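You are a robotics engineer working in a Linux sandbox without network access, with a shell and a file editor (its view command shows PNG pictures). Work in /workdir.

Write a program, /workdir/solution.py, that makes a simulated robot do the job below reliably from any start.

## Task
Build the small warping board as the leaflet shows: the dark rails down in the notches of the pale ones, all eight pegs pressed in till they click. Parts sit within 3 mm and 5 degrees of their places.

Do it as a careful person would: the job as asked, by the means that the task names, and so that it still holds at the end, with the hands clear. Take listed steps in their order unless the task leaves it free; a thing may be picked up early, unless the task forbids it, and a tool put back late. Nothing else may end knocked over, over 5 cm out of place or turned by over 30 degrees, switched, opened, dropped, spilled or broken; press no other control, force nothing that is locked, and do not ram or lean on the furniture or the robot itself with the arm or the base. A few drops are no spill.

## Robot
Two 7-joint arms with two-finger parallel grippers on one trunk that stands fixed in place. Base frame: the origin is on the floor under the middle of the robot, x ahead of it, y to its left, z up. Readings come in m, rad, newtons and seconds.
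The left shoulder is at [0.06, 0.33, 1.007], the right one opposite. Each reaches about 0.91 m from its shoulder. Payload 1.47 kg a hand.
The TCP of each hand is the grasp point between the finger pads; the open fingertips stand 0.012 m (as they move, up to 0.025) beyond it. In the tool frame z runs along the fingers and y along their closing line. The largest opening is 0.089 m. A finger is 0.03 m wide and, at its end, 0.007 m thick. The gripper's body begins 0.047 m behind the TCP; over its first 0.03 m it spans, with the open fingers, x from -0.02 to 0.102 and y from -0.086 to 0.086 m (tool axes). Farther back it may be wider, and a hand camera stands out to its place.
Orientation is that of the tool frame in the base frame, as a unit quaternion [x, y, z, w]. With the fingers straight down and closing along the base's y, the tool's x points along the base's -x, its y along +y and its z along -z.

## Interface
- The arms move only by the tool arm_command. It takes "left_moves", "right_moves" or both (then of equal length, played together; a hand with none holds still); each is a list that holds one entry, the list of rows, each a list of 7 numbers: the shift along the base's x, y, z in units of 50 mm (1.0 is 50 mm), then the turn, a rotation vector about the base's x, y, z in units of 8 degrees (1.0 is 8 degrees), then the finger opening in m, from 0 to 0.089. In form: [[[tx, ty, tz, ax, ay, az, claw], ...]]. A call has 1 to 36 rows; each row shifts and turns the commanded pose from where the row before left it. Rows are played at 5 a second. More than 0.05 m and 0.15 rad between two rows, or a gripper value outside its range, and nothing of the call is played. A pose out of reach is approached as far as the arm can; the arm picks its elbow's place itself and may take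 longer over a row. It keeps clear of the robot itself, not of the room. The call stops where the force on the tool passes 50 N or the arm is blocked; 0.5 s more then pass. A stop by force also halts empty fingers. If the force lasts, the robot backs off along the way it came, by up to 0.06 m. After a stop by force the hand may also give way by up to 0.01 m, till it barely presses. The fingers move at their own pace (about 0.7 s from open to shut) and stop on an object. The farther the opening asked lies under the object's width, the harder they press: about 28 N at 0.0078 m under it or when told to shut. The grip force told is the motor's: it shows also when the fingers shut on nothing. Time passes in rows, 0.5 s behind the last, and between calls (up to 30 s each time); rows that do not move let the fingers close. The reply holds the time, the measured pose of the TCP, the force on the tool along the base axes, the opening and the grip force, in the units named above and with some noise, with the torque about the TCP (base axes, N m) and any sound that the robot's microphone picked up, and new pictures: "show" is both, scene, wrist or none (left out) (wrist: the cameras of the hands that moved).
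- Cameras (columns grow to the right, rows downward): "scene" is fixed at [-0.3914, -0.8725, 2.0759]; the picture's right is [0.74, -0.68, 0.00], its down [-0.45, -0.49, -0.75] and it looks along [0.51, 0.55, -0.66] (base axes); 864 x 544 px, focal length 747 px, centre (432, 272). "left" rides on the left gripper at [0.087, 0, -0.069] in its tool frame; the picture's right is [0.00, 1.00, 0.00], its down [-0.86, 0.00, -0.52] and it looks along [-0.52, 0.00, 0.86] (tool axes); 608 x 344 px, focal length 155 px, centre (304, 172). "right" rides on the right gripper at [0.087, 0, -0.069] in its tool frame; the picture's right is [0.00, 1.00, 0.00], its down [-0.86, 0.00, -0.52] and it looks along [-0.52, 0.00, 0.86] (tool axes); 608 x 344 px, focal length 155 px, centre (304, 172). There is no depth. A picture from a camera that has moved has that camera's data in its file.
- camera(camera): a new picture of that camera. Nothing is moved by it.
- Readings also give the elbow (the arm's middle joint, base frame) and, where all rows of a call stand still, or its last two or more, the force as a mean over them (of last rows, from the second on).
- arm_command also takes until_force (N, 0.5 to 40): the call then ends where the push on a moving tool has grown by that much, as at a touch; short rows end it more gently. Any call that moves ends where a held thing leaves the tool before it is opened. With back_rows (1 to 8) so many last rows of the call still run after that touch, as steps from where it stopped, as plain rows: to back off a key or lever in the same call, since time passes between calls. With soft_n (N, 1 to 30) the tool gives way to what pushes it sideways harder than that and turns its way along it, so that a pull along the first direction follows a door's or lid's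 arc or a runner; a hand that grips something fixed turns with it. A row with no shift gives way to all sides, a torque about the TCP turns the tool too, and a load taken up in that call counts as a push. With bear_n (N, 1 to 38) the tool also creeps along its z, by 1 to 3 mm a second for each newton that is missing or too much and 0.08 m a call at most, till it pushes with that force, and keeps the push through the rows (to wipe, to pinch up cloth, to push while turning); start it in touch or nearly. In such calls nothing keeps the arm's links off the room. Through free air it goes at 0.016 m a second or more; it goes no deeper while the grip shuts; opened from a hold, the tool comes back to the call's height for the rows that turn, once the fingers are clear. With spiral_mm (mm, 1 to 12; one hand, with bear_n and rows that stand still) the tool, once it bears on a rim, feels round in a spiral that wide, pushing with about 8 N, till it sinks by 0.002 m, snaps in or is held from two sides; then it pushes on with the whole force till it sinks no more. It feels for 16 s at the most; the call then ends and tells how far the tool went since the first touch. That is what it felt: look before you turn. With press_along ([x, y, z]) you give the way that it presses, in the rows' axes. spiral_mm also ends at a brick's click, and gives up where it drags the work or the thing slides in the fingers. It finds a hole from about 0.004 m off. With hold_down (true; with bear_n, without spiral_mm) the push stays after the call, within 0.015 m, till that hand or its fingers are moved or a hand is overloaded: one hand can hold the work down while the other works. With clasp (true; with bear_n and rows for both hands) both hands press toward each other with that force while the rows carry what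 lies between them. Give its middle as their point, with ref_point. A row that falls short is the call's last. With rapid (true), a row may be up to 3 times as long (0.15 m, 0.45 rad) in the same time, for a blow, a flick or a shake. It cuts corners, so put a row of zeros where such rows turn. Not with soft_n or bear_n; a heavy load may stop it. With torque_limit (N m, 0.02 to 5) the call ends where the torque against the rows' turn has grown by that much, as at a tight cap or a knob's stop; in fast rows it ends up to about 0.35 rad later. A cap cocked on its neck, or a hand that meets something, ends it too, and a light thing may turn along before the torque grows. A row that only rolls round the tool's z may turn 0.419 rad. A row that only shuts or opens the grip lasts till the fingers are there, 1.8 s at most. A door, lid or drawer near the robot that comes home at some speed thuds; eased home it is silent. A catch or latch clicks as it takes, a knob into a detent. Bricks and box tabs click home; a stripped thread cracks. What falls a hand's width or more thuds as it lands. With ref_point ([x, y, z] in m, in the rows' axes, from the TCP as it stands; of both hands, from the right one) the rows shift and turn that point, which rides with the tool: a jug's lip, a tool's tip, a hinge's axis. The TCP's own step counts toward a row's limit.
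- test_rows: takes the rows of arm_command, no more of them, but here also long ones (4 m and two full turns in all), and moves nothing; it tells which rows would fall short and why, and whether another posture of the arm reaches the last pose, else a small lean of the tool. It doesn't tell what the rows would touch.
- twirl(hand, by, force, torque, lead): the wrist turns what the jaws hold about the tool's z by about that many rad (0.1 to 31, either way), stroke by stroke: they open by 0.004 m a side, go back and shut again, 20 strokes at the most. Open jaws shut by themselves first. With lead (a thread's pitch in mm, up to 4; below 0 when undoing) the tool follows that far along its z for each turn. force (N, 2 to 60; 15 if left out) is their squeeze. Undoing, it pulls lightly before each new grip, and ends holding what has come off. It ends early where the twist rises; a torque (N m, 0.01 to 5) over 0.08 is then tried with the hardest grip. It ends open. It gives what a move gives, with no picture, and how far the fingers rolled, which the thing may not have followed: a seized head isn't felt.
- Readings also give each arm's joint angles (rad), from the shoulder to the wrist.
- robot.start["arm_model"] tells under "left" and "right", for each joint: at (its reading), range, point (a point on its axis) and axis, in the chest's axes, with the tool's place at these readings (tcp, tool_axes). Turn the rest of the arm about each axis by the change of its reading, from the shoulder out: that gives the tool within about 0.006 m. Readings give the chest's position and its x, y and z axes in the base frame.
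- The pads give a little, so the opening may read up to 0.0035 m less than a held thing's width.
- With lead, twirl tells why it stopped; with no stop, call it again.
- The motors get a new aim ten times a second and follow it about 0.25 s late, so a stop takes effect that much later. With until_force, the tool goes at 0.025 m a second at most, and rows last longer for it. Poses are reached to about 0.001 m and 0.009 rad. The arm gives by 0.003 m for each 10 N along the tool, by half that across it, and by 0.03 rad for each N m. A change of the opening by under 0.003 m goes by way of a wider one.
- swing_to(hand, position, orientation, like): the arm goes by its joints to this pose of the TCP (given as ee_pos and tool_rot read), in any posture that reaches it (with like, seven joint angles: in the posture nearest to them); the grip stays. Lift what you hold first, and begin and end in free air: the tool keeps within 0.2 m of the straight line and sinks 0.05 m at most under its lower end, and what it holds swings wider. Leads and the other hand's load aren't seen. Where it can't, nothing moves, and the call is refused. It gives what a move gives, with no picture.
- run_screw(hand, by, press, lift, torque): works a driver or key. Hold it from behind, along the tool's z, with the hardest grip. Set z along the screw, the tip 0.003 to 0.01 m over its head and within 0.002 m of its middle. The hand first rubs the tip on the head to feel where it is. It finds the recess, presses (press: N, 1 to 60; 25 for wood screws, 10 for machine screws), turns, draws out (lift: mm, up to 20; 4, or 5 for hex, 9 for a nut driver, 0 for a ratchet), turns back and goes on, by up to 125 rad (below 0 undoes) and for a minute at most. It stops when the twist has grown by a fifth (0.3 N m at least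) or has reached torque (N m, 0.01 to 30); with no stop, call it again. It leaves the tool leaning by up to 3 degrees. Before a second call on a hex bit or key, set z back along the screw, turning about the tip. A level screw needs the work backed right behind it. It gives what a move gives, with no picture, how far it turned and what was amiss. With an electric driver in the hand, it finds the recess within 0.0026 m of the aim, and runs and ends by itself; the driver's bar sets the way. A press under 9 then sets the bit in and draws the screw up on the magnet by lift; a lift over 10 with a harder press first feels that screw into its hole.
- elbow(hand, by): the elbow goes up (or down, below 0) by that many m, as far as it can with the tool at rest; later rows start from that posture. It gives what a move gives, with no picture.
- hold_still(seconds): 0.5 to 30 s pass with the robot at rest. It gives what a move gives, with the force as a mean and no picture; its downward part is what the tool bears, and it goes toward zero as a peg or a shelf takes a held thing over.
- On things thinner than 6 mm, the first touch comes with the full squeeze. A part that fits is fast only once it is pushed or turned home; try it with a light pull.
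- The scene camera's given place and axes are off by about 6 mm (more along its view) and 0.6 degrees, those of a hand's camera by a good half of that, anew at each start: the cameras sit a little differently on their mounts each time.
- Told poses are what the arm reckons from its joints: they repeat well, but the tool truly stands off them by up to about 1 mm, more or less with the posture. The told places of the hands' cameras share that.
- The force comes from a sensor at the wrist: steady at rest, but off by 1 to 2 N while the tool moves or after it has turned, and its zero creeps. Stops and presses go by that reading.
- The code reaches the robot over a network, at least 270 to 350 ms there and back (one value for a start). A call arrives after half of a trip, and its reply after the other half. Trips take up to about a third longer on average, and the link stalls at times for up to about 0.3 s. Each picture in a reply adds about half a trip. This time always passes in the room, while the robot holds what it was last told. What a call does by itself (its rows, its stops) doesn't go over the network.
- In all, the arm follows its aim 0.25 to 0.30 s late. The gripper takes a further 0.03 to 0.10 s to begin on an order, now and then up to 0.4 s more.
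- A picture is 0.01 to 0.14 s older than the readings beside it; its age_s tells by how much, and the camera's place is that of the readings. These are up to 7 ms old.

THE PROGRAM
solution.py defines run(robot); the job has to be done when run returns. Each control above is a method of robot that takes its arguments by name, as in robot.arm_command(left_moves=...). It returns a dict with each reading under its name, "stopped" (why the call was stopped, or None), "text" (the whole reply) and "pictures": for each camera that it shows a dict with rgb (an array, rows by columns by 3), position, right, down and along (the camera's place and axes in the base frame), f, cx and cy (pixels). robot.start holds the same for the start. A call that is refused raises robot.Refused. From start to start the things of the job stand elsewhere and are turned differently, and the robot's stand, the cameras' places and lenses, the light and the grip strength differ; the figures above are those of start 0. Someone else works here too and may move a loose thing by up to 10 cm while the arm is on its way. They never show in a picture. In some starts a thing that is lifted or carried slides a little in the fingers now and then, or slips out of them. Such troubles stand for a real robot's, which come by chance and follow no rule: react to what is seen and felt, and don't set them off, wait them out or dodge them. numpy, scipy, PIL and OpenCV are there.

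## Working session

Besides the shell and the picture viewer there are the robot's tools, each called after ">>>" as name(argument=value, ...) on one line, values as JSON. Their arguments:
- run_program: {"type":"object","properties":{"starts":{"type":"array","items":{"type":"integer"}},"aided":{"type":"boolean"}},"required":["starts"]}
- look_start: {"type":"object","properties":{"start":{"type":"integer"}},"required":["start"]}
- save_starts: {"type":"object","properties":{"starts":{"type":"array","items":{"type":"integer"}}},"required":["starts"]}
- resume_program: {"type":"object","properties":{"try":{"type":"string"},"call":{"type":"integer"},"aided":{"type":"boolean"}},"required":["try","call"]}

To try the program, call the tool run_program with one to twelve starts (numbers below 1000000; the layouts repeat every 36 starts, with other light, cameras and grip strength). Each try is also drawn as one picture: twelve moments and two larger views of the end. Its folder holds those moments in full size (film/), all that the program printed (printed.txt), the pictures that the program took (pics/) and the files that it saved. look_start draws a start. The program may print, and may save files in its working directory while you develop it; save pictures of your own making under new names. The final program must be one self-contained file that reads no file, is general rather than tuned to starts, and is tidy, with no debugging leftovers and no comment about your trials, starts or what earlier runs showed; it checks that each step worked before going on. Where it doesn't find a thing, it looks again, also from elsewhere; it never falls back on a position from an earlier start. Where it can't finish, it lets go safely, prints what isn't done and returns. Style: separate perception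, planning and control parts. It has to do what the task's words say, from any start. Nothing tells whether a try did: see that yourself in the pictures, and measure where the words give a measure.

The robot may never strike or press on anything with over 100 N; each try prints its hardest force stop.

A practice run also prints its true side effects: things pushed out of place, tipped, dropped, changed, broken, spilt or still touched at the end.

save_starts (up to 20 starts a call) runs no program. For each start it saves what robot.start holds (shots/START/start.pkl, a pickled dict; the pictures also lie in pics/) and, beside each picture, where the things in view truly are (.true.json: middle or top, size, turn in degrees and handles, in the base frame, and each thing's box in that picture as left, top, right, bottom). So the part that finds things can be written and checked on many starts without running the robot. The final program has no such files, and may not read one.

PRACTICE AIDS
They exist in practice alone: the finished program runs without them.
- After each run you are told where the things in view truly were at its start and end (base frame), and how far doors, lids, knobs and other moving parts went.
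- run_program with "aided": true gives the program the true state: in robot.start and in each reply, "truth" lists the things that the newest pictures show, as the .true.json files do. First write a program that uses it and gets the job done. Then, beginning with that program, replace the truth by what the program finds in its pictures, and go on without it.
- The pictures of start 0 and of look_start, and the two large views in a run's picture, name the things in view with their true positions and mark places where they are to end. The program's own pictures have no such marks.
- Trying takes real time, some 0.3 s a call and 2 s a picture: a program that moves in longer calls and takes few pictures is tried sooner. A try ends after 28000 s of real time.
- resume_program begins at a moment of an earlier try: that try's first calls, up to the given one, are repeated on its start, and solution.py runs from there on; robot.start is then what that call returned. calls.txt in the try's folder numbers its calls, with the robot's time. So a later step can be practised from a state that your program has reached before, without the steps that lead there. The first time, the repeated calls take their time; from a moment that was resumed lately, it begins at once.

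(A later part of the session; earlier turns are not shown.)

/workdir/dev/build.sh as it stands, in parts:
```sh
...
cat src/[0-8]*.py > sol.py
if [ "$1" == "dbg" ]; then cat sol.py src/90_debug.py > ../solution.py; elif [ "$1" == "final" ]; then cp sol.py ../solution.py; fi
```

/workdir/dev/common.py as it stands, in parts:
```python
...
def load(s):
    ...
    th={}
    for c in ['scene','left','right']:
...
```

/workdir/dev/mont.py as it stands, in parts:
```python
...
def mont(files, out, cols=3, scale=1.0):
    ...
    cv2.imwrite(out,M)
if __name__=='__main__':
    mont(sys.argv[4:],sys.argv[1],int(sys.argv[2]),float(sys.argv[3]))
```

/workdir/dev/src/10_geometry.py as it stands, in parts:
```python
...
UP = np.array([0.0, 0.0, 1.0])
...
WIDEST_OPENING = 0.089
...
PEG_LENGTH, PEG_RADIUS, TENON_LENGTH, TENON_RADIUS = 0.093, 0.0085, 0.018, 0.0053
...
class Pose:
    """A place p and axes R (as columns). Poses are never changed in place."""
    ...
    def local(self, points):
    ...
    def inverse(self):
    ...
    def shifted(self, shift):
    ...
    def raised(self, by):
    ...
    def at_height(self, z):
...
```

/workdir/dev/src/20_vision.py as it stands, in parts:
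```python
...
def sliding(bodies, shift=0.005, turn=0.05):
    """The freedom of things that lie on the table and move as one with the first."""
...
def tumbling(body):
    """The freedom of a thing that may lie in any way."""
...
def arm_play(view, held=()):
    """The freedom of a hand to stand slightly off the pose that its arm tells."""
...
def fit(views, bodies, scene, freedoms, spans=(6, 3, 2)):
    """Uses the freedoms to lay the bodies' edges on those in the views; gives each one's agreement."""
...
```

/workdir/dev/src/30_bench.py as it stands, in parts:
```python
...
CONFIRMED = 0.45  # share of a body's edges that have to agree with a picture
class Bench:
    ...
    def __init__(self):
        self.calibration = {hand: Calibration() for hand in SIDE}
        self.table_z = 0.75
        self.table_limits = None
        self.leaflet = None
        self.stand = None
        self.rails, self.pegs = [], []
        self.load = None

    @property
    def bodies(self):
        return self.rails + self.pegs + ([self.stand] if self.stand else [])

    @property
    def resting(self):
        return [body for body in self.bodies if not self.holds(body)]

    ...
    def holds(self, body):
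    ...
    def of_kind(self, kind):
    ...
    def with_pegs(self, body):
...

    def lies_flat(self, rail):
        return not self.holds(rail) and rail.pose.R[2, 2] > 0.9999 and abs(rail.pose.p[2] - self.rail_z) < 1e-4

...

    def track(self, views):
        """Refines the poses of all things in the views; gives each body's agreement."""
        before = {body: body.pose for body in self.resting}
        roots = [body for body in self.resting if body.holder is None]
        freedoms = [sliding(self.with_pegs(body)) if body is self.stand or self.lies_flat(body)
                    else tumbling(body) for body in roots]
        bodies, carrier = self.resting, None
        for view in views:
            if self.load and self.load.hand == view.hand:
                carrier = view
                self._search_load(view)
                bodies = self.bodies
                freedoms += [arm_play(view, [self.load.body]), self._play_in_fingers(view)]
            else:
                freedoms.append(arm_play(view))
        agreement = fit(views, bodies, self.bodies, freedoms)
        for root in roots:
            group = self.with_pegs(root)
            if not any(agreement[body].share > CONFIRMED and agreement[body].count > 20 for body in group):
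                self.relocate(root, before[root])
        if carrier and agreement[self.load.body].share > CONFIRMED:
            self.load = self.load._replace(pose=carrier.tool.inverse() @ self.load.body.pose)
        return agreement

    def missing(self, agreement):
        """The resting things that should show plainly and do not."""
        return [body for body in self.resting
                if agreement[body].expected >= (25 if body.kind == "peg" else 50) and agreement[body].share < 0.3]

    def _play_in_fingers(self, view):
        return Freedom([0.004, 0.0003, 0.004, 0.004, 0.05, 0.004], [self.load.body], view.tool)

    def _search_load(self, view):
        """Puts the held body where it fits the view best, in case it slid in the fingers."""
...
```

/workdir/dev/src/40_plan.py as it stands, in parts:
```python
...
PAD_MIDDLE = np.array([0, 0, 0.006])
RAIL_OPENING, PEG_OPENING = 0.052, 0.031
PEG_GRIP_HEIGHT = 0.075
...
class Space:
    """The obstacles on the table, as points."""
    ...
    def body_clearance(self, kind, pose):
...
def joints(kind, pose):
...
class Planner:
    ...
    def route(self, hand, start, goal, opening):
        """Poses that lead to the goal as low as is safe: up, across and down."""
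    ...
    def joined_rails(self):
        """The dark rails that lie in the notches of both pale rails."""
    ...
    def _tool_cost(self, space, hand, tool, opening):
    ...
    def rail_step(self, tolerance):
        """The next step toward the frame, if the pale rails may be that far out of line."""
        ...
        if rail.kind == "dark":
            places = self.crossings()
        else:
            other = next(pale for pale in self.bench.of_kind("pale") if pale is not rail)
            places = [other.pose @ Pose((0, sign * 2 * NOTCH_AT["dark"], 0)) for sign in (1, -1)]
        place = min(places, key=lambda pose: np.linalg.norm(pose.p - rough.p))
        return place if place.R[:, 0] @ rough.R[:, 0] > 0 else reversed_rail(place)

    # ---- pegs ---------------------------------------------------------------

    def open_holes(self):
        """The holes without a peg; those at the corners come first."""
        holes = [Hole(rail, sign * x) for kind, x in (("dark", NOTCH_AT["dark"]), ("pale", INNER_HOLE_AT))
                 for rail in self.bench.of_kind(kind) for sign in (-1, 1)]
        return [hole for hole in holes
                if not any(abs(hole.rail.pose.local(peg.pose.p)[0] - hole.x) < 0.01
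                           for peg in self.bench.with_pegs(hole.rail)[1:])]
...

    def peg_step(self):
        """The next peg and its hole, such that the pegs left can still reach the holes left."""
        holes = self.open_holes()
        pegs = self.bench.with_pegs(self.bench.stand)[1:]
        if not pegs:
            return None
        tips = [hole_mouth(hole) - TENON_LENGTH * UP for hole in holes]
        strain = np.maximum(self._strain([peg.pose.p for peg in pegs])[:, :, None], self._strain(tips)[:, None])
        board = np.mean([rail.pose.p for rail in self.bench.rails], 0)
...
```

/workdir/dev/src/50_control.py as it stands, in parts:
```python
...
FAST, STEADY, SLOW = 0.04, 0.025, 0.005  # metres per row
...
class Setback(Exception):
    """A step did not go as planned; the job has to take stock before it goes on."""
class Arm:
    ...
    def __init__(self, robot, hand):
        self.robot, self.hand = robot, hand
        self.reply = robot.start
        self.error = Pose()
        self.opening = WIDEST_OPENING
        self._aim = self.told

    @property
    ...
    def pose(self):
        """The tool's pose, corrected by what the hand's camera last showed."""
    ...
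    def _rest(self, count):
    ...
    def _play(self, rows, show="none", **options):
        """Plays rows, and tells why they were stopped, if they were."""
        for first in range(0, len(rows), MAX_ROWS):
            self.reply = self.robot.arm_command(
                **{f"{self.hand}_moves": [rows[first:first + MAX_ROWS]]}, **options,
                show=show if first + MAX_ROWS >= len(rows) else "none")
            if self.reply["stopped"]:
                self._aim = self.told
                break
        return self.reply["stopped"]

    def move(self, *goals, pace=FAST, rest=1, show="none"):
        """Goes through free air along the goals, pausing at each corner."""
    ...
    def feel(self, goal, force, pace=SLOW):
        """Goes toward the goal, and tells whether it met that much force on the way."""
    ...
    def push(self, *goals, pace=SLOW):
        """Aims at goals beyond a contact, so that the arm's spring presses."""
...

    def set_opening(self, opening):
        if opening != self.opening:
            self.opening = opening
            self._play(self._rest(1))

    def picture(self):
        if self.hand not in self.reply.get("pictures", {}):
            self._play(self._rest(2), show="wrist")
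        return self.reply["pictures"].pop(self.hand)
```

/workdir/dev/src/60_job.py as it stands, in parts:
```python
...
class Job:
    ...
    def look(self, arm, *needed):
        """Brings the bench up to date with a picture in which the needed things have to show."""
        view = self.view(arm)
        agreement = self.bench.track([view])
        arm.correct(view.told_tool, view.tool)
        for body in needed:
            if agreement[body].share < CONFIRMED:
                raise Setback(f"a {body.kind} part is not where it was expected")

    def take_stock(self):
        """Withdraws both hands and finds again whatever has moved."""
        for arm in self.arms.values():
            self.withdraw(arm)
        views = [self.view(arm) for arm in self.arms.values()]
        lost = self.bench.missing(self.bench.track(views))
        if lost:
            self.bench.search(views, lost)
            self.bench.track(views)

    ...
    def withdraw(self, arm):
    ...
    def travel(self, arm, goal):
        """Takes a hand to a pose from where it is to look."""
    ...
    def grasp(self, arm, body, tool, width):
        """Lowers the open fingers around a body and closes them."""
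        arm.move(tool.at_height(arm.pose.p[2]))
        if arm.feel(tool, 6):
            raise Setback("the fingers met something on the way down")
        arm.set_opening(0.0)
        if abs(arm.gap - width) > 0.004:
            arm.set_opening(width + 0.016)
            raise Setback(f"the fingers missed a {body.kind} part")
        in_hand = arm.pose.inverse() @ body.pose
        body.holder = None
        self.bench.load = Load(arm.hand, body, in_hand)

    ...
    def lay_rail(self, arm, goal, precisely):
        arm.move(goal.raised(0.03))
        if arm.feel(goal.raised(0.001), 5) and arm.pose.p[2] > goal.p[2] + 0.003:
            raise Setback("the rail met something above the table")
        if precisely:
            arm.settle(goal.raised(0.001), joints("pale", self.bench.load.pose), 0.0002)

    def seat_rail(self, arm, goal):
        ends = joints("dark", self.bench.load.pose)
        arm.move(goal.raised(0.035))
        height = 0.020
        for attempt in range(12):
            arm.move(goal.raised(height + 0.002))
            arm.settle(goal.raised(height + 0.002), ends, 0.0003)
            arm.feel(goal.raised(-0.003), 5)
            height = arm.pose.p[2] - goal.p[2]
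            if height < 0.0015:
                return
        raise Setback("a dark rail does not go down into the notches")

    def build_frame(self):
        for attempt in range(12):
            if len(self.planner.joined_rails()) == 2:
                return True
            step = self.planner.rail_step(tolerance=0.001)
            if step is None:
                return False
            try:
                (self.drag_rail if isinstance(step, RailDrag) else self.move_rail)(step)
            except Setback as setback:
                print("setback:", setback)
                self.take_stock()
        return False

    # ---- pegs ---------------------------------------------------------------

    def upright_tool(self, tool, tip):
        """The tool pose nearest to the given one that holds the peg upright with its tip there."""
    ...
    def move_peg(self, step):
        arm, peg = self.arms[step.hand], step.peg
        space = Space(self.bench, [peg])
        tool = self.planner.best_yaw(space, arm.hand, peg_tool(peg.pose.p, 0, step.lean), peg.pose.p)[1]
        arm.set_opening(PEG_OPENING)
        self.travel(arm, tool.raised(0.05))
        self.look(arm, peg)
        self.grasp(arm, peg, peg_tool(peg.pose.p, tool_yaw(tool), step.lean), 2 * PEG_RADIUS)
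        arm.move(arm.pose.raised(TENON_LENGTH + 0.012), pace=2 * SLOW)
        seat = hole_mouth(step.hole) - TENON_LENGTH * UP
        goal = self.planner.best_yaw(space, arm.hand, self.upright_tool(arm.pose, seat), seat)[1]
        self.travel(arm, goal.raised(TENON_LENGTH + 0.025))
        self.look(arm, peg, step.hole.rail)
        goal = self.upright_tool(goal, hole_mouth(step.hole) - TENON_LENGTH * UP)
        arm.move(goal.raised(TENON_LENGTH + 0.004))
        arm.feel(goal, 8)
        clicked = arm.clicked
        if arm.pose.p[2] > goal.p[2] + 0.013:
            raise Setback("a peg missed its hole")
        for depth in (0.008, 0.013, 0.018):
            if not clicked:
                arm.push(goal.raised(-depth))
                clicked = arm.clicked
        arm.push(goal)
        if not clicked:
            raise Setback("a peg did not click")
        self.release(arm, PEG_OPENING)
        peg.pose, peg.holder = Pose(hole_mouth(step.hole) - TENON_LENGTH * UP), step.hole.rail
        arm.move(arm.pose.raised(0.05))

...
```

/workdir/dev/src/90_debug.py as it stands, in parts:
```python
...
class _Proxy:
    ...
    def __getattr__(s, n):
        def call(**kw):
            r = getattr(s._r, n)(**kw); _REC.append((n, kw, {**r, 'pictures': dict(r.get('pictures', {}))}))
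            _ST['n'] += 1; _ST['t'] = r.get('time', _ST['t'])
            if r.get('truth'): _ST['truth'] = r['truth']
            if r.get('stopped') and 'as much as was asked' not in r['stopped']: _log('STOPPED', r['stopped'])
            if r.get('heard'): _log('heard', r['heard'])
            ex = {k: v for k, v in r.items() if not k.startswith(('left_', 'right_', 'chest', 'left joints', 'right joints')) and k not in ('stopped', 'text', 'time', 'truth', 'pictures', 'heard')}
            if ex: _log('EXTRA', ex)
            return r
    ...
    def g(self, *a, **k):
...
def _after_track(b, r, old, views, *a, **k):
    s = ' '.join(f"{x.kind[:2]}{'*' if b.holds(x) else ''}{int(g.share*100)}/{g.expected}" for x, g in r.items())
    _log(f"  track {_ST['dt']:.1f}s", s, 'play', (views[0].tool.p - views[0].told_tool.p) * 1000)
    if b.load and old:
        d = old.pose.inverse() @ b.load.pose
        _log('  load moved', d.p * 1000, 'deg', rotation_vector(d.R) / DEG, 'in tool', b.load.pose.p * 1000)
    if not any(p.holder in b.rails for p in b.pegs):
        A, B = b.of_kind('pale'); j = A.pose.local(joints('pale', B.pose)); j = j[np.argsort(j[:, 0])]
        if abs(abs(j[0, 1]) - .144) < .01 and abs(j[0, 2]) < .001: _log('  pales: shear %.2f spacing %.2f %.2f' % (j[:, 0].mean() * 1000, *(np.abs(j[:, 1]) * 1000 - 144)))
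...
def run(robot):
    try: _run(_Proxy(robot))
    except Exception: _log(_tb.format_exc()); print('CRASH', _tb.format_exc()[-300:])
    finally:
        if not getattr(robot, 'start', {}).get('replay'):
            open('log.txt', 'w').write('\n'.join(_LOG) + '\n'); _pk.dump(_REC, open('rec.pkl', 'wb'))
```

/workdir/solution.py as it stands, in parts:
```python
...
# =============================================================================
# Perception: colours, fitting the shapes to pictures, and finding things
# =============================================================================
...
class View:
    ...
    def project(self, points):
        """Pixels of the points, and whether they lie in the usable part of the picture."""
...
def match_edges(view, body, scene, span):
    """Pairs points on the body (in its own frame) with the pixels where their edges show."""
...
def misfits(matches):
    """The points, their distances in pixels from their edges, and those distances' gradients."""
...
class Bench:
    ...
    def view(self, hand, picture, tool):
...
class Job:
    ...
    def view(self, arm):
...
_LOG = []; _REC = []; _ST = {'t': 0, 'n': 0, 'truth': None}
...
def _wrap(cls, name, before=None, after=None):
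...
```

```bash
cd /workdir/runs; cut -c1-200 009_start18/log.txt | grep -v -e _search_rail -e File -e '\^\^'
```

```text
[4 17.4] discover 6.8s True
[14 62.6] calibrate 2.5s True
[14 62.6]   track 0.6s pa98/367 pa99/368 da93/313 da99/274 pe75/94 pe10/98 pe81/72 pe52/75 pe83/59 pe100/67 pe82/58 pe98/58 st78/305 play [0.  0.2 0.7]
[14 62.6] table 0.7399 [[ 497.5 -445. ] [ 847.5  456.5]] Area([917.5 142.5 739.9]y0.0 [100.  252.5]) [pale[579.2   7.8 749.9]y93.6 pale[738.6  95.8 749.9]y93.5 dark[ 668.1 -239.3  749.9]y13.4 dark[ 70
[14 62.6] choose_site 0.2s [651.1  12.2 749.9]y93.6
[14 62.6] rail_step 0.2s RailMove(pale[738.6  95.8 749.9]y93.5 left [ 0.   0.  20.7]y-180l30 [722.9  16.7 749.9]y93.6 True)
[16 71.2]   track 0.3s pa99/235 pa96/181 da0/0 da0/0 pe0/0 pe0/0 pe0/0 pe0/0 pe0/0 pe0/0 pe0/0 pe0/0 st0/0 play [ 0.   0.  -0.5]
[18 75.6]   feel False off [-1.  -0.2 -0.6] F [-0.4  0.   0.3]
[20 80.0]   track 0.3s pa93/195 pa*88/155 da95/21 da0/0 pe0/0 pe0/0 pe0/0 pe0/0 pe0/0 pe0/0 pe0/0 pe0/0 st0/0 play [ 0.  -0.  -0.3]
[20 80.0]   load moved [-0.4 -0.1  0.2] deg [-0.  0.  0.] in tool [-10.3  -0.1  17.9]
[22 84.0]   feel False off [-0.5 -0.5  0.3] F [ 0.3 -0.1 -1.2]
[32 100.6]   settle 10 [[-0.8  0.  -0.1] [ 0.   0.1 -0.6]]
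[34 103.7]   track 0.2s pa99/197 pa97/191 da97/70 da0/0 pe0/0 pe0/0 pe0/0 pe0/0 pe0/0 pe0/0 pe0/0 pe0/0 st0/0 play [ 0.  -0.  -0.1]
[34 103.7]   pales: shear 0.23 spacing -1.03 -0.18
[34 103.7] choose_site 0.0s [650.2  11.9 749.9]y93.7
[34 103.7] rail_step 0.0s RailMove(pale[721.4  16.7 749.9]y93.4 left [ 0.   0.  20.7]y-180l30 [722.1  16.5 749.9]y93.7 True)
[35 105.7]   track 0.3s pa96/191 pa97/181 da88/9 da0/0 pe0/0 pe0/0 pe0/0 pe0/0 pe0/0 pe0/0 pe0/0 pe0/0 st0/0 play [ 0.  -0.  -0.4]
[35 105.7]   pales: shear 0.30 spacing -0.98 -0.32
[37 110.2]   feel False off [ 0.3  0.5 -0.2] F [0.  0.1 0. ]
[39 114.6]   track 0.3s pa96/195 pa*83/154 da100/17 da0/0 pe0/0 pe0/0 pe0/0 pe0/0 pe0/0 pe0/0 pe0/0 pe0/0 st0/0 play [ 0.  -0.  -0.2]
[39 114.6]   load moved [0.  0.1 0.3] deg [ 0.  0. -0.] in tool [-9.7  0.2 17.6]
[41 118.6]   feel False off [-0.2  0.2  0.2] F [-0.1  0.3 -0.6]
[51 135.1]   settle 10 [[-0.7  0.3 -0.2] [ 0.   0.3 -0.2]]
[53 138.2]   track 0.3s pa100/197 pa96/193 da96/57 da0/0 pe0/0 pe0/0 pe0/0 pe0/0 pe0/0 pe0/0 pe0/0 pe0/0 st0/0 play [ 0.  -0.  -0.3]
[53 138.2]   pales: shear 0.54 spacing -0.54 -0.19
[53 138.2] choose_site 0.0s [650.1  11.9 749.9]y93.6
[53 138.2] rail_step 0.1s RailMove(dark[ 667.3 -239.5  749.9]y13.5 right [ 0.   0.  16.5]y0l0 [ 657.  -101.7  749.9]y3.8 True)
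[56 146.5]   track 0.3s pa74/177 pa92/84 da94/170 da88/161 pe0/0 pe0/0 pe0/0 pe0/0 pe0/0 pe0/0 pe0/0 pe0/0 st0/0 play [-0.  -0.1 -0.3]
[56 146.5]   pales: shear 0.56 spacing -0.45 -0.22
[58 150.9]   feel False off [-0.2  0.3 -0.2] F [0.3 0.  0.3]
[60 155.2]   track 0.3s pa90/174 pa90/132 da*87/112 da73/57 pe0/0 pe0/0 pe0/0 pe0/0 pe0/0 pe0/0 pe0/0 pe0/0 st97/34 play [-0.  -0.1 -0.4]
[60 155.2]   load moved [ 0.7  0.7 -0.1] deg [ 0.1 -0.2 -0.2] in tool [ 0.7 -0.  16.9]
[60 155.2]   pales: shear 0.48 spacing -0.50 -0.32
[72 174.7]   settle 10 [[ 0.4 -0.2 -0.2] [ 0.4  0.4 -0.2]]
[73 176.0] EXTRA {'stopped in row 3 (right hand)': "the force on the tool changed by as much as was asked; the commanded pose now lies on the row's line, as far along as the tool got"}
[73 176.0]   feel True off [ 0.4 -0.3 22.6] F [-0.3 -0.1 -0.4]
[84 193.7]   settle 10 [[-0.5  0.4 -0. ] [-0.5 -0.4  0. ]]
[85 194.9] EXTRA {'stopped in row 3 (right hand)': "the force on the tool changed by as much as was asked; the commanded pose now lies on the row's line, as far along as the tool got"}
[85 194.9]   feel True off [ 0.   0.1 22.3] F [ 0.4  0.4 -0.8]
[89 201.1]   settle 3 [[-0.  -0.3  0.3] [-0.1  0.3  0.7]]
[90 202.8] EXTRA {'stopped in row 5 (right hand)': "the force on the tool changed by as much as was asked; the commanded pose now lies on the row's line, as far along as the tool got"}
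[90 202.8]   feel True off [ 0.3 -0.4 12.2] F [ 0.3 -0.1 -0.6]
[94 209.0]   settle 3 [[-0.1  0.3  0.5] [-0.1 -0.2  0.5]]
[95 210.9] EXTRA {'stopped in row 4 (right hand)': "the force on the tool changed by as much as was asked; the commanded pose now lies on the row's line, as far along as the tool got"}
[95 210.9]   feel True off [0.1 0.3 2.4] F [-0.2 -0.7  1.7]
[97 214.0]   track 0.3s pa82/194 pa94/190 da85/170 da81/93 pe0/0 pe92/14 pe0/0 pe0/0 pe0/0 pe0/0 pe0/0 pe0/0 st96/58 play [-0.  -0.1 -0.2]
[97 214.0]   pales: shear 0.77 spacing 0.37 -0.16
[97 214.0] rail_step 0.0s RailMove(dark[ 706.8 -371.9  749.9]y11.8 right [ 0.   0.  19.5]y0l15 [643.7 126.9 749.9]y3.8 True)
[98 217.4]   track 0.3s pa95/49 pa97/40 da100/87 da96/156 pe0/0 pe0/0 pe0/0 pe0/0 pe0/0 pe0/0 pe0/0 pe0/0 st0/0 play [-0.   0.1 -0.3]
[98 217.4]   pales: shear 0.63 spacing -0.06 -1.30
[100 221.7]   feel False off [ 0.7  0.3 -0.4] F [0.  0.2 0.2]
[102 230.2]   track 0.3s pa97/145 pa71/164 da94/141 da*82/91 pe86/44 pe90/21 pe100/22 pe100/14 pe100/9 pe0/0 pe0/0 pe0/0 st91/104 play [-0.  -0.  -0.1]
[102 230.2]   load moved [-0.6 -0.6  0.2] deg [-0.1  0.1  0. ] in tool [-5.2  0.5 18.3]
[102 230.2]   pales: shear 0.75 spacing 0.64 -0.03
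[109 241.4]   settle 5 [[-0.  -0.1 -0.3] [-0.   0.  -0.1]]
[110 243.4]   feel False off [0.4 0.5 3. ] F [-0.4 -0.3  3.4]
[112 246.9]   track 0.4s pa90/146 pa100/193 da100/154 da86/165 pe90/38 pe100/14 pe91/34 pe100/14 pe100/35 pe100/10 pe100/21 pe90/10 st89/100 play [-0.  -0.1 -0.2]
[112 246.9]   pales: shear 0.61 spacing 0.29 0.03
[112 246.9] peg_step 0.2s PegMove(peg[605.7 256.2 746.9]ax[ 0.  0. 10.] left 0.2618 Hole(dark[ 657.9 -100.9  749.9]y3.9 -0.0720))
[115 255.4]   track 0.4s pa95/113 pa89/178 da95/80 da100/136 pe89/65 pe0/18 pe96/63 pe83/48 pe98/63 pe87/57 pe98/58 pe92/57 st77/124 play [0.1 0.1 0.8]
[115 255.4]   pales: shear -0.20 spacing 0.50 0.94
[117 260.5]   feel False off [-0.2 -0.7 -0.9] F [-0.1 -0.1  0.2]
[120 267.9]   track 0.3s pa75/144 pa94/200 da77/145 da99/115 pe*79/34 pe0/0 pe0/0 pe0/0 pe0/0 pe0/0 pe0/0 pe0/0 st0/0 play [ 0.  -0.   0.3]
[120 267.9]   load moved [-0.2 -0.6 -1.9] deg [-0.8 -0.4 -0. ] in tool [-19.3   0.2  79.8]
[120 267.9]   pales: shear 0.60 spacing 2.46 2.31
[122 271.7]   feel False off [ 0.6 -1.1  3.2] F [-1.4  1.7  5.4]
[123 273.3]   push off [ 1.5 -2.   9.5] z 825.4 F [-1.3  1.9 11.2]
[124 274.9] heard snap
[124 274.9]   push off [ 1.8 -2.1 10.8] z 821.7 F [-2.   3.1 13.7]
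[125 276.9]   push off [ 0.4 -0.4 -0.9] z 823.0 F [ 0.  -0.  -1.2]
[127 280.0] peg_step 0.2s PegMove(peg[545.6 260.5 746.9]ax[ 0.  0. 10.] left 0.6109 Hole(dark[ 657.2 -100.1  749.9]y3.6 0.0720))
[128 284.4]   track 0.4s pa100/105 pa98/177 da100/64 da95/155 pe0/0 pe82/66 pe86/65 pe96/57 pe94/52 pe90/53 pe98/51 pe100/51 st81/100 play [-0.1  0.2  0.5]
[130 289.2]   feel False off [ 0.  -0.9 -0.5] F [ 0.1  0.1 -0.1]
[133 297.1]   track 0.7s pa100/11 pa94/132 da55/68 da100/10 pe0/0 pe*77/36 pe0/0 pe0/0 pe0/0 pe0/0 pe0/0 pe0/0 st0/0 play [ 0.  -0.  -0.2]
[133 297.1]   load moved [-8.  11.4 -0.4] deg [ 7.2  5.3 -0. ] in tool [-54.1  -1.3  59.7]
[135 301.2] EXTRA {'stopped in row 5 (left hand)': "the force on the tool changed by as much as was asked; the commanded pose now lies on the row's line, as far along as the tool got"}
[135 301.2]   feel True off [-0.6 -0.5 15.3] F [-0.5  0.   0.6]
[135 301.2] SETBACK a peg missed its hole
[135 301.2] Traceback (most recent call last):
    try: _run(_Proxy(robot))
    Job(robot).run()
    done = self.get_acquainted() and self.build_frame() and self.set_pegs()
    self.move_peg(step)
    raise Setback("a peg missed its hole")
<run_path>.Setback: a peg missed its hole
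```

View /workdir/runs/009_start0/film.png

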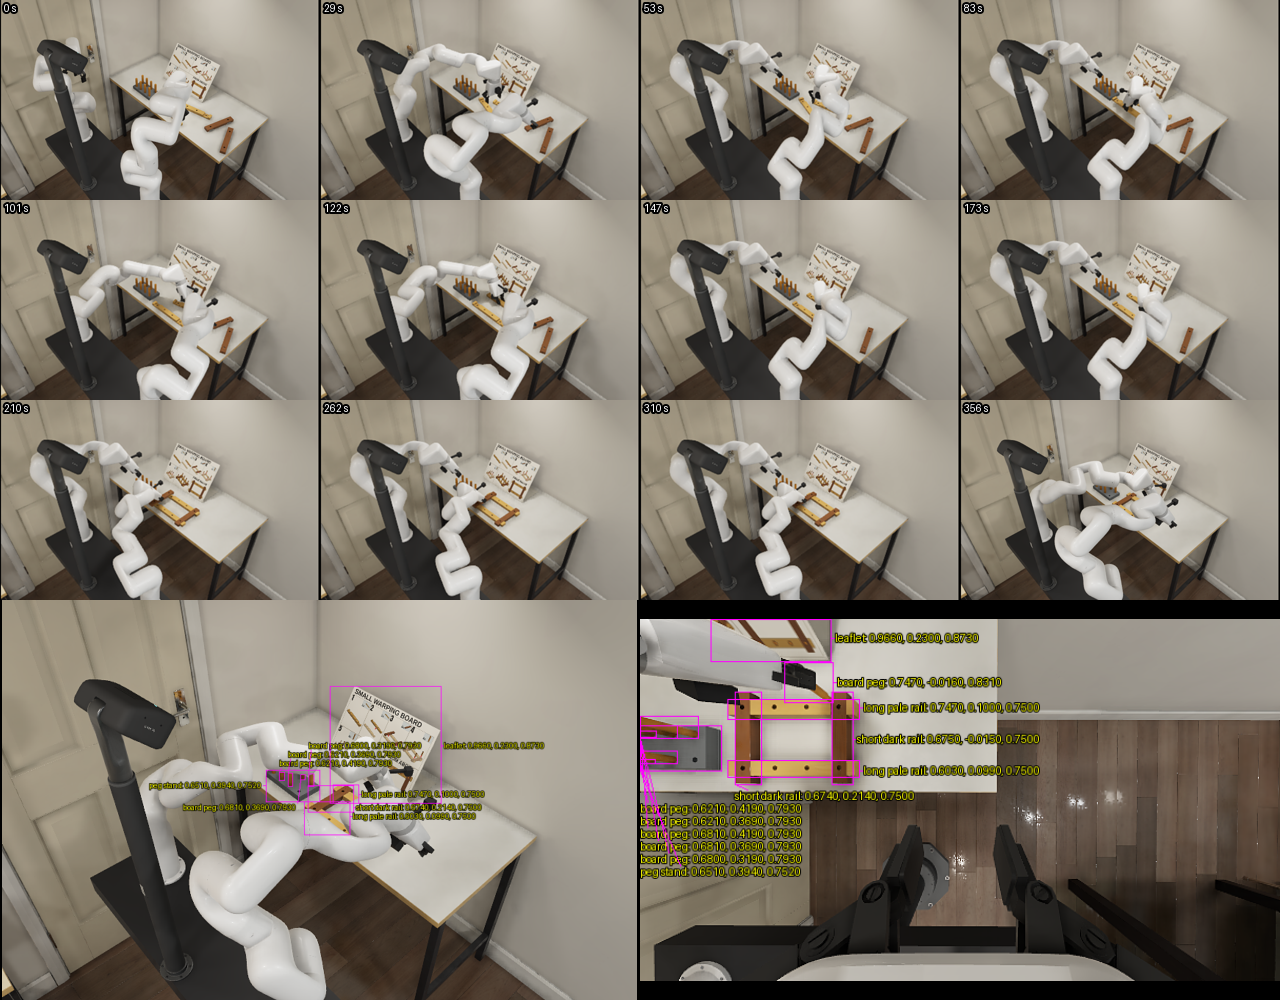

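```bash
cd /workdir/dev; ls ../runs/009_start18 ../runs/009_start18/pics | head -50; cp ../solution.py /tmp/sol009.py
cat > replay.py <<'EOF'
# replays a recorded run offline and draws the fits:  replay.py RUN [call numbers...]
import sys,pickle,importlib.util,os,numpy as np,cv2
from mont import mont
def module(path):
    sp=importlib.util.spec_from_file_location('S',path); S=importlib.util.module_from_spec(sp); sp.loader.exec_module(S); return S
class End(BaseException): pass
class Fake:
    class Refused(Exception): pass
    def __init__(s,rec,last=None): s.rec=rec; s.i=0; s.start={**rec[0][2],'replay':True}; s.last=last or len(rec)-1
    def __getattr__(s,n):
        def call(**kw):
            s.i+=1
            if s.i>s.last: raise End()
            r=s.rec[s.i][2]; return {**r,'pictures':dict(r['pictures'])}
        return call
def draw(S,view,scene,k=3):
    im=cv2.resize(np.clip(view.image*200,0,255).astype('u1')[...,::-1],None,fx=k,fy=k,interpolation=cv2.INTER_CUBIC)
    for b in scene:
        m=S.match_edges(view,b,scene,2)
        if m is None or not len(m.points): continue
        P,e,_=S.misfits(m); px=view.project(P)[0]
        for p,f,ee in zip(px,m.found,e):
            cv2.circle(im,tuple(int(v) for v in np.round(((p+.5)*k-.5)*16)),16,(0,255,0) if f and abs(ee)<.8 else (255,0,255) if f else (255,0,0),-1,cv2.LINE_AA,4)
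    return im
def run(folder,calls,code=None,crop=(150,20,460,260),k=2,cols=2,quiet=False):
    code=code or (folder+'/code.py' if os.path.exists(folder+'/code.py') else '/workdir/solution.py')
    S=module(code); rec=pickle.load(open(folder+'/rec.pkl','rb')); F=Fake(rec,max(calls) if calls else None); ims=[]
    def after(b,r,c,views,*a,**kw):
        if F.i in calls:
            for v in views:
                im=draw(S,v,b.bodies,k)[crop[1]*k:crop[3]*k,crop[0]*k:crop[2]*k].copy(); cv2.putText(im,str(F.i),(5,20),0,.7,(0,0,255),2); ims.append(im)
    S._wrap(S.Bench,'track',None,after)
    try: S.run(F)
    except End: pass
    if ims: mont(ims,'/workdir/dev/a.png',cols)
    return S
if __name__=='__main__':
    S=run('/workdir/runs/'+sys.argv[1],[int(a) for a in sys.argv[2:]],os.environ.get('CODE'),**eval(os.environ.get('OPT','{}')))
    print('\n'.join(l[:200] for l in S._LOG[-int(os.environ.get('TAIL',3)):]))
EOF
time python replay.py 009_start18 115 120 128 133
```

```text
../runs/009_start18:
calls.txt
film
film.png
log.txt
pics
printed.txt
rec.pkl
solution.py

../runs/009_start18/pics:
000_left.json
000_left.png
000_right.json
000_right.png
000_scene.json
000_scene.png
005_left.json
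005_left.png
006_right.json
006_right.png
007_left.json
007_left.png
009_left.json
009_left.png
010_left.json
010_left.png
012_left.json
012_left.png
015_right.json
015_right.png
016_right.json
016_right.png
018_right.json
018_right.png
019_right.json
019_right.png
024_left.json
024_left.png
029_left.json
029_left.png
047_left.json
047_left.png
049_left.json
049_left.png
054_left.json
054_left.png
071_left.json
071_left.png
075_right.json
[130 289.2]   feel False off [ 0.  -0.9 -0.5] F [ 0.1  0.1 -0.1]
[133 297.1]   track 0.9s pa100/11 pa94/132 da52/68 da100/10 pe0/0 pe*80/36 pe0/0 pe0/0 pe0/0 pe0/0 pe0/0 pe0/0 st0/0 play [ 0.  -0.  -0.1]
[133 297.1]   load moved [-8.1 11.3 -0.4] deg [ 7.2  5.4 -0. ] in tool [-54.1  -1.1  59.7]
real	0m18.352s
user	0m18.475s
sys	0m0.577s
```

View /workdir/dev/a.png

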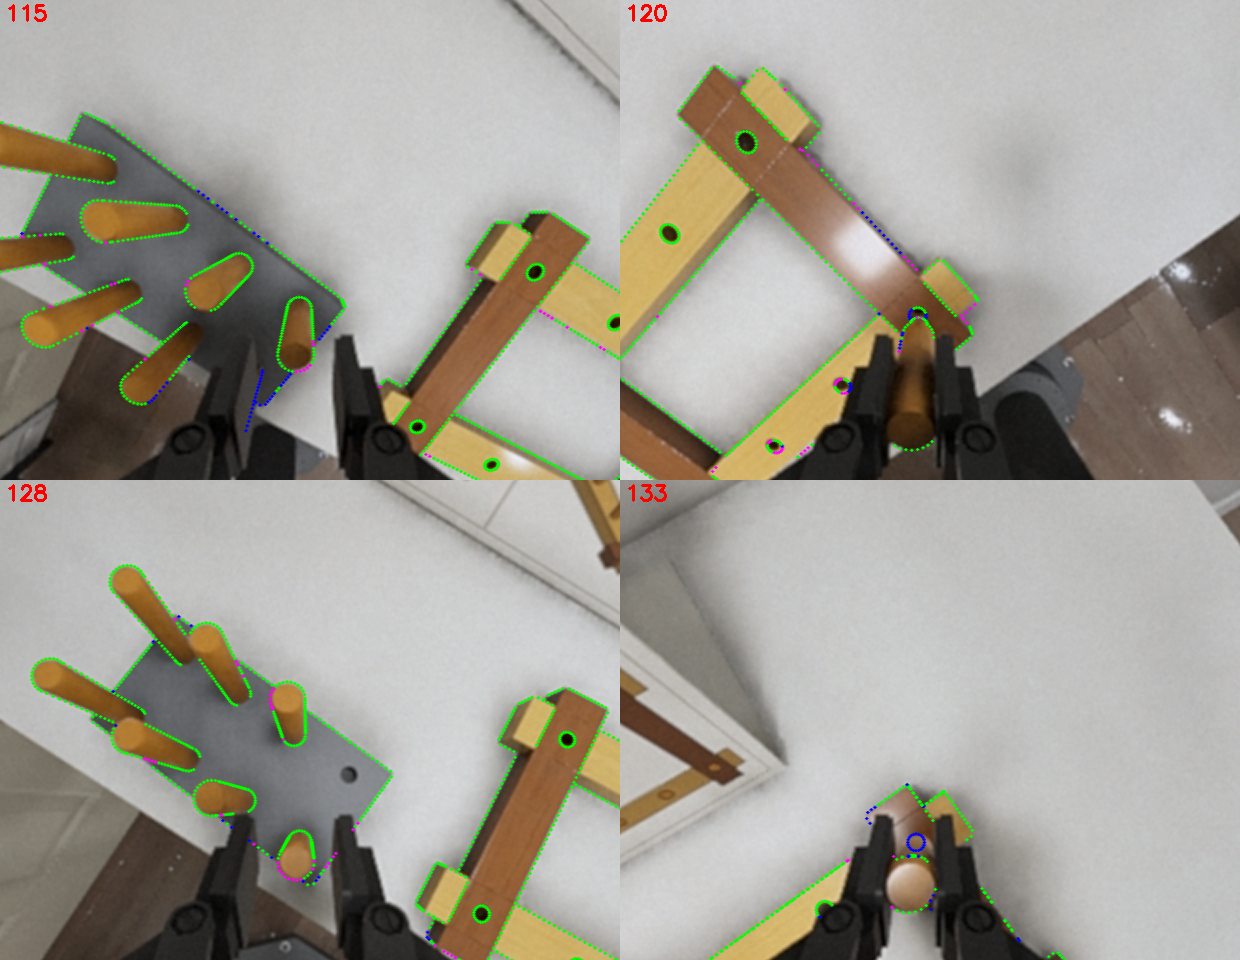

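```bash
cd /workdir/dev; sed -i "s#folder+'/code.py'#folder+'/solution.py'#g" replay.py
python - <<'EOF'
import re
def sub(path, old, new, count=1):
    s=open(path).read(); assert old in s, (path, old); open(path,'w').write(s.replace(old,new,count))
B='src/30_bench.py'
sub(B,'''        self.rails, self.pegs = [], []
        self.load = None

    @property
    def bodies(self):
        return self.rails + self.pegs + ([self.stand] if self.stand else [])
''','''        self.rails, self.pegs = [], []
        self.frame = []  # the rails that are joined to each other
        self.lost = []  # the things whose places are not known
        self.load = None

    @property
    def bodies(self):
        things = self.rails + self.pegs + ([self.stand] if self.stand else [])
        return [body for body in things if body not in self.lost and body.holder not in self.lost]
''')
sub(B,'''    def lies_flat(self, rail):''','''    def groups(self):
        """The resting things, in lists of those that move together."""
        single = [[body] for body in self.resting if body.holder is None and body not in self.frame]
        return [[part for body in group for part in self.with_pegs(body)]
                for group in single + [self.frame] if group]

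    def lies_flat(self, rail):''')
s=open(B).read()
a=s.index('    def track(self, views):'); b=s.index('    def missing(self')
s=s[:a]+'''    def track(self, views):
        """Refines the poses of all things in the views; gives each body's agreement."""
        before = {body: body.pose for body in self.resting}
        freedoms = [sliding(group) if group[0] is self.stand or self.lies_flat(group[0]) else tumbling(group[0])
                    for group in self.groups()]
        freedoms += [sliding(self.with_pegs(rail), 0.0002, 0.0015) for rail in self.frame]
        bodies, carrier = self.resting, None
        for view in views:
            if self.load and self.load.hand == view.hand:
                carrier = view
                self._search_load(view)
                bodies = self.bodies
                freedoms += [arm_play(view, [self.load.body]), self._play_in_fingers(view)]
            else:
                freedoms.append(arm_play(view))
        agreement = fit(views, bodies, self.bodies, freedoms)
        for group in self.groups():
            if not self.confirms(agreement, group[0]):
                for body in group:
                    body.pose = before[body]
        if carrier and self.confirms(agreement, self.load.body):
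            self.load = self.load._replace(pose=carrier.tool.inverse() @ self.load.body.pose)
        return agreement

    def confirms(self, agreement, body):
        """Whether the body, or one that it is joined to, was seen in its place."""
        group = next((group for group in self.groups() if body in group), [body])
        return any(agreement[part].share > CONFIRMED and agreement[part].count > (10 if part.kind == "peg" else 30)
                   for part in group)

'''+s[b:]
open(B,'w').write(s)

C='src/50_control.py'
sub(C,'''        self.opening = WIDEST_OPENING
''','''        self.opening = WIDEST_OPENING
        self.held_width = None
''')
sub(C,'''                break
        return self.reply["stopped"]
''','''                break
        if self.held_width and self.gap < self.held_width - 0.005:
            self.held_width = None
            raise Setback(f"a part slipped out of the {self.hand} hand")
        return self.reply["stopped"]
''')
sub(C,'''    def set_opening(self, opening):
        if opening != self.opening:
            self.opening = opening
            self._play(self._rest(1))
''','''    def set_opening(self, opening):
        if opening != self.opening:
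            self.opening, self.held_width = opening, None
            self._play(self._rest(1))

    def grip(self, width):
        """Shuts the fingers, and tells whether they hold something that wide."""
        self.set_opening(0.0)
        self.held_width = width if abs(self.gap - width) < 0.004 else None
        return bool(self.held_width)
''')

P='src/40_plan.py'
sub(P,'''    def peg_step(self):''','''    def vantage(self, hand, goal):
        """A pose near the goal from which the held peg shows against the table inside the frame."""
        pales = self.bench.of_kind("pale")
        board = Pose((pales[0].pose.p + pales[1].pose.p) / 2, pales[0].pose.R)
        above, space = goal.raised(TENON_LENGTH + 0.02), Space(self.bench)
        shoulder = (above @ self.bench.load.pose)(TENON_LENGTH * UP)
        sight = shoulder - above(CAMERA_MOUNT)
        backdrop = shoulder + sight * (board.p[2] - shoulder[2]) / sight[2]
        for limits in np.array([(0.06, 0.02, 0), (0.03, 0.0, 0), (0.075, 0.035, 0)]):
            tool = above.shifted(board(np.clip(board.local(backdrop), -limits, limits)) - backdrop)
            if (np.isfinite(self._tool_cost(space, hand, tool, PEG_OPENING))
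                    and space.body_clearance("peg", tool @ self.bench.load.pose) > 0.01):
                return tool
        return above

    def peg_step(self):''')
sub(P,'''RAIL_OPENING, PEG''','''CAMERA_MOUNT = np.array([0.087, 0, -0.069])
RAIL_OPENING, PEG''')

J='src/60_job.py'
sub(J,'''            if agreement[body].share < CONFIRMED:''','''            if not self.bench.confirms(agreement, body):''')
sub(J,'''        arm.set_opening(0.0)
        if abs(arm.gap - width) > 0.004:
''','''        if not arm.grip(width):
''')
sub(J,'''        for arm in self.arms.values():
            self.withdraw(arm)
        views =''','''        if self.bench.load and not self.arms[self.bench.load.hand].held_width:
            for arm in self.arms.values():
                self.withdraw(arm)
                self.view(arm)
            raise RuntimeError("dropped")
        for arm in self.arms.values():
            self.withdraw(arm)
        views =''')
sub(J,'''joints("pale", self.bench.load.pose), 0.0002)''','''joints("pale", self.bench.load.pose), 0.0004, 5)''')
s=open(J).read()
a=s.index('    def seat_rail('); b=s.index('    # ---- pegs')
s=s[:a]+'''    def seat_rail(self, arm, goal):
        """Lowers a dark rail into the notches, rubbing it to and fro wherever it rests on their rims."""
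        along, across = (goal @ self.bench.load.pose).R.T[:2]
        arm.move(goal.raised(0.035), goal.raised(0.024))
        for stroke in (0.0015, 0.0015, 0.0025, 0.0025, 0.004, 0.004):
            arm.feel(goal.raised(-0.004), 5)
            if arm.pose.p[2] < goal.p[2] + 0.002:
                return
            pressing = goal.at_height(arm.pose.p[2] - 0.004)
            arm.push(*(pressing.shifted(stroke * sign * way) for way in (along, across) for sign in (0, 1, -1, 0)),
                     pace=0.001)
        raise Setback("a dark rail does not go down into the notches")

    def build_frame(self):
        for attempt in range(12):
            joined = self.planner.joined_rails()
            self.bench.frame = self.bench.of_kind("pale") + joined if joined else []
            if len(joined) == 2:
                return True
            step = self.planner.rail_step(tolerance=0.0015)
            if step is None:
                return False
            try:
                (self.drag_rail if isinstance(step, RailDrag) else self.move_rail)(step)
            except Setback as setback:
                print("setback:", setback)
                self.take_stock()
        return False

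'''+s[b:]
s=s.replace('''        self.travel(arm, goal.raised(TENON_LENGTH + 0.025))
''','''        self.travel(arm, self.planner.vantage(arm.hand, goal))
''').replace('''        arm.move(goal.raised(TENON_LENGTH + 0.004))
''','''        arm.move(*self.planner.route(arm.hand, arm.pose, goal.raised(TENON_LENGTH + 0.006), arm.gap), pace=STEADY)
''').replace("goal.p[2] + 0.013","goal.p[2] + 0.011")
open(J,'w').write(s)
D='src/90_debug.py'
sub(D,"('left_', 'right_', 'chest',","('left_', 'right_', 'stopped in row', 'chest',")
sub(D,"""for x, g in r.items())""","""for x, g in r.items() if g.expected or b.holds(x))""")
sub(D,"print('CRASH', _tb.format_exc()[-300:])","print('CRASH', _tb.format_exc().splitlines()[-1])")
EOF
./build.sh dbg; cat > ed.py <<'EOF'
def sub(path, old, new, count=1):
    path='/workdir/dev/src/'+{'G':'10_geometry.py','V':'20_vision.py','B':'30_bench.py','P':'40_plan.py','C':'50_control.py','J':'60_job.py','D':'90_debug.py'}[path]
    s=open(path).read(); assert old in s, (path, old); open(path,'w').write(s.replace(old,new,count))
def span(path, first, upto, new):
    path='/workdir/dev/src/'+{'G':'10_geometry.py','V':'20_vision.py','B':'30_bench.py','P':'40_plan.py','C':'50_control.py','J':'60_job.py','D':'90_debug.py'}[path]
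    s=open(path).read(); a=s.index(first); b=s.index(upto,a+1) if upto else len(s); open(path,'w').write(s[:a]+new+s[b:])
EOF
```

```text
(no output)
```

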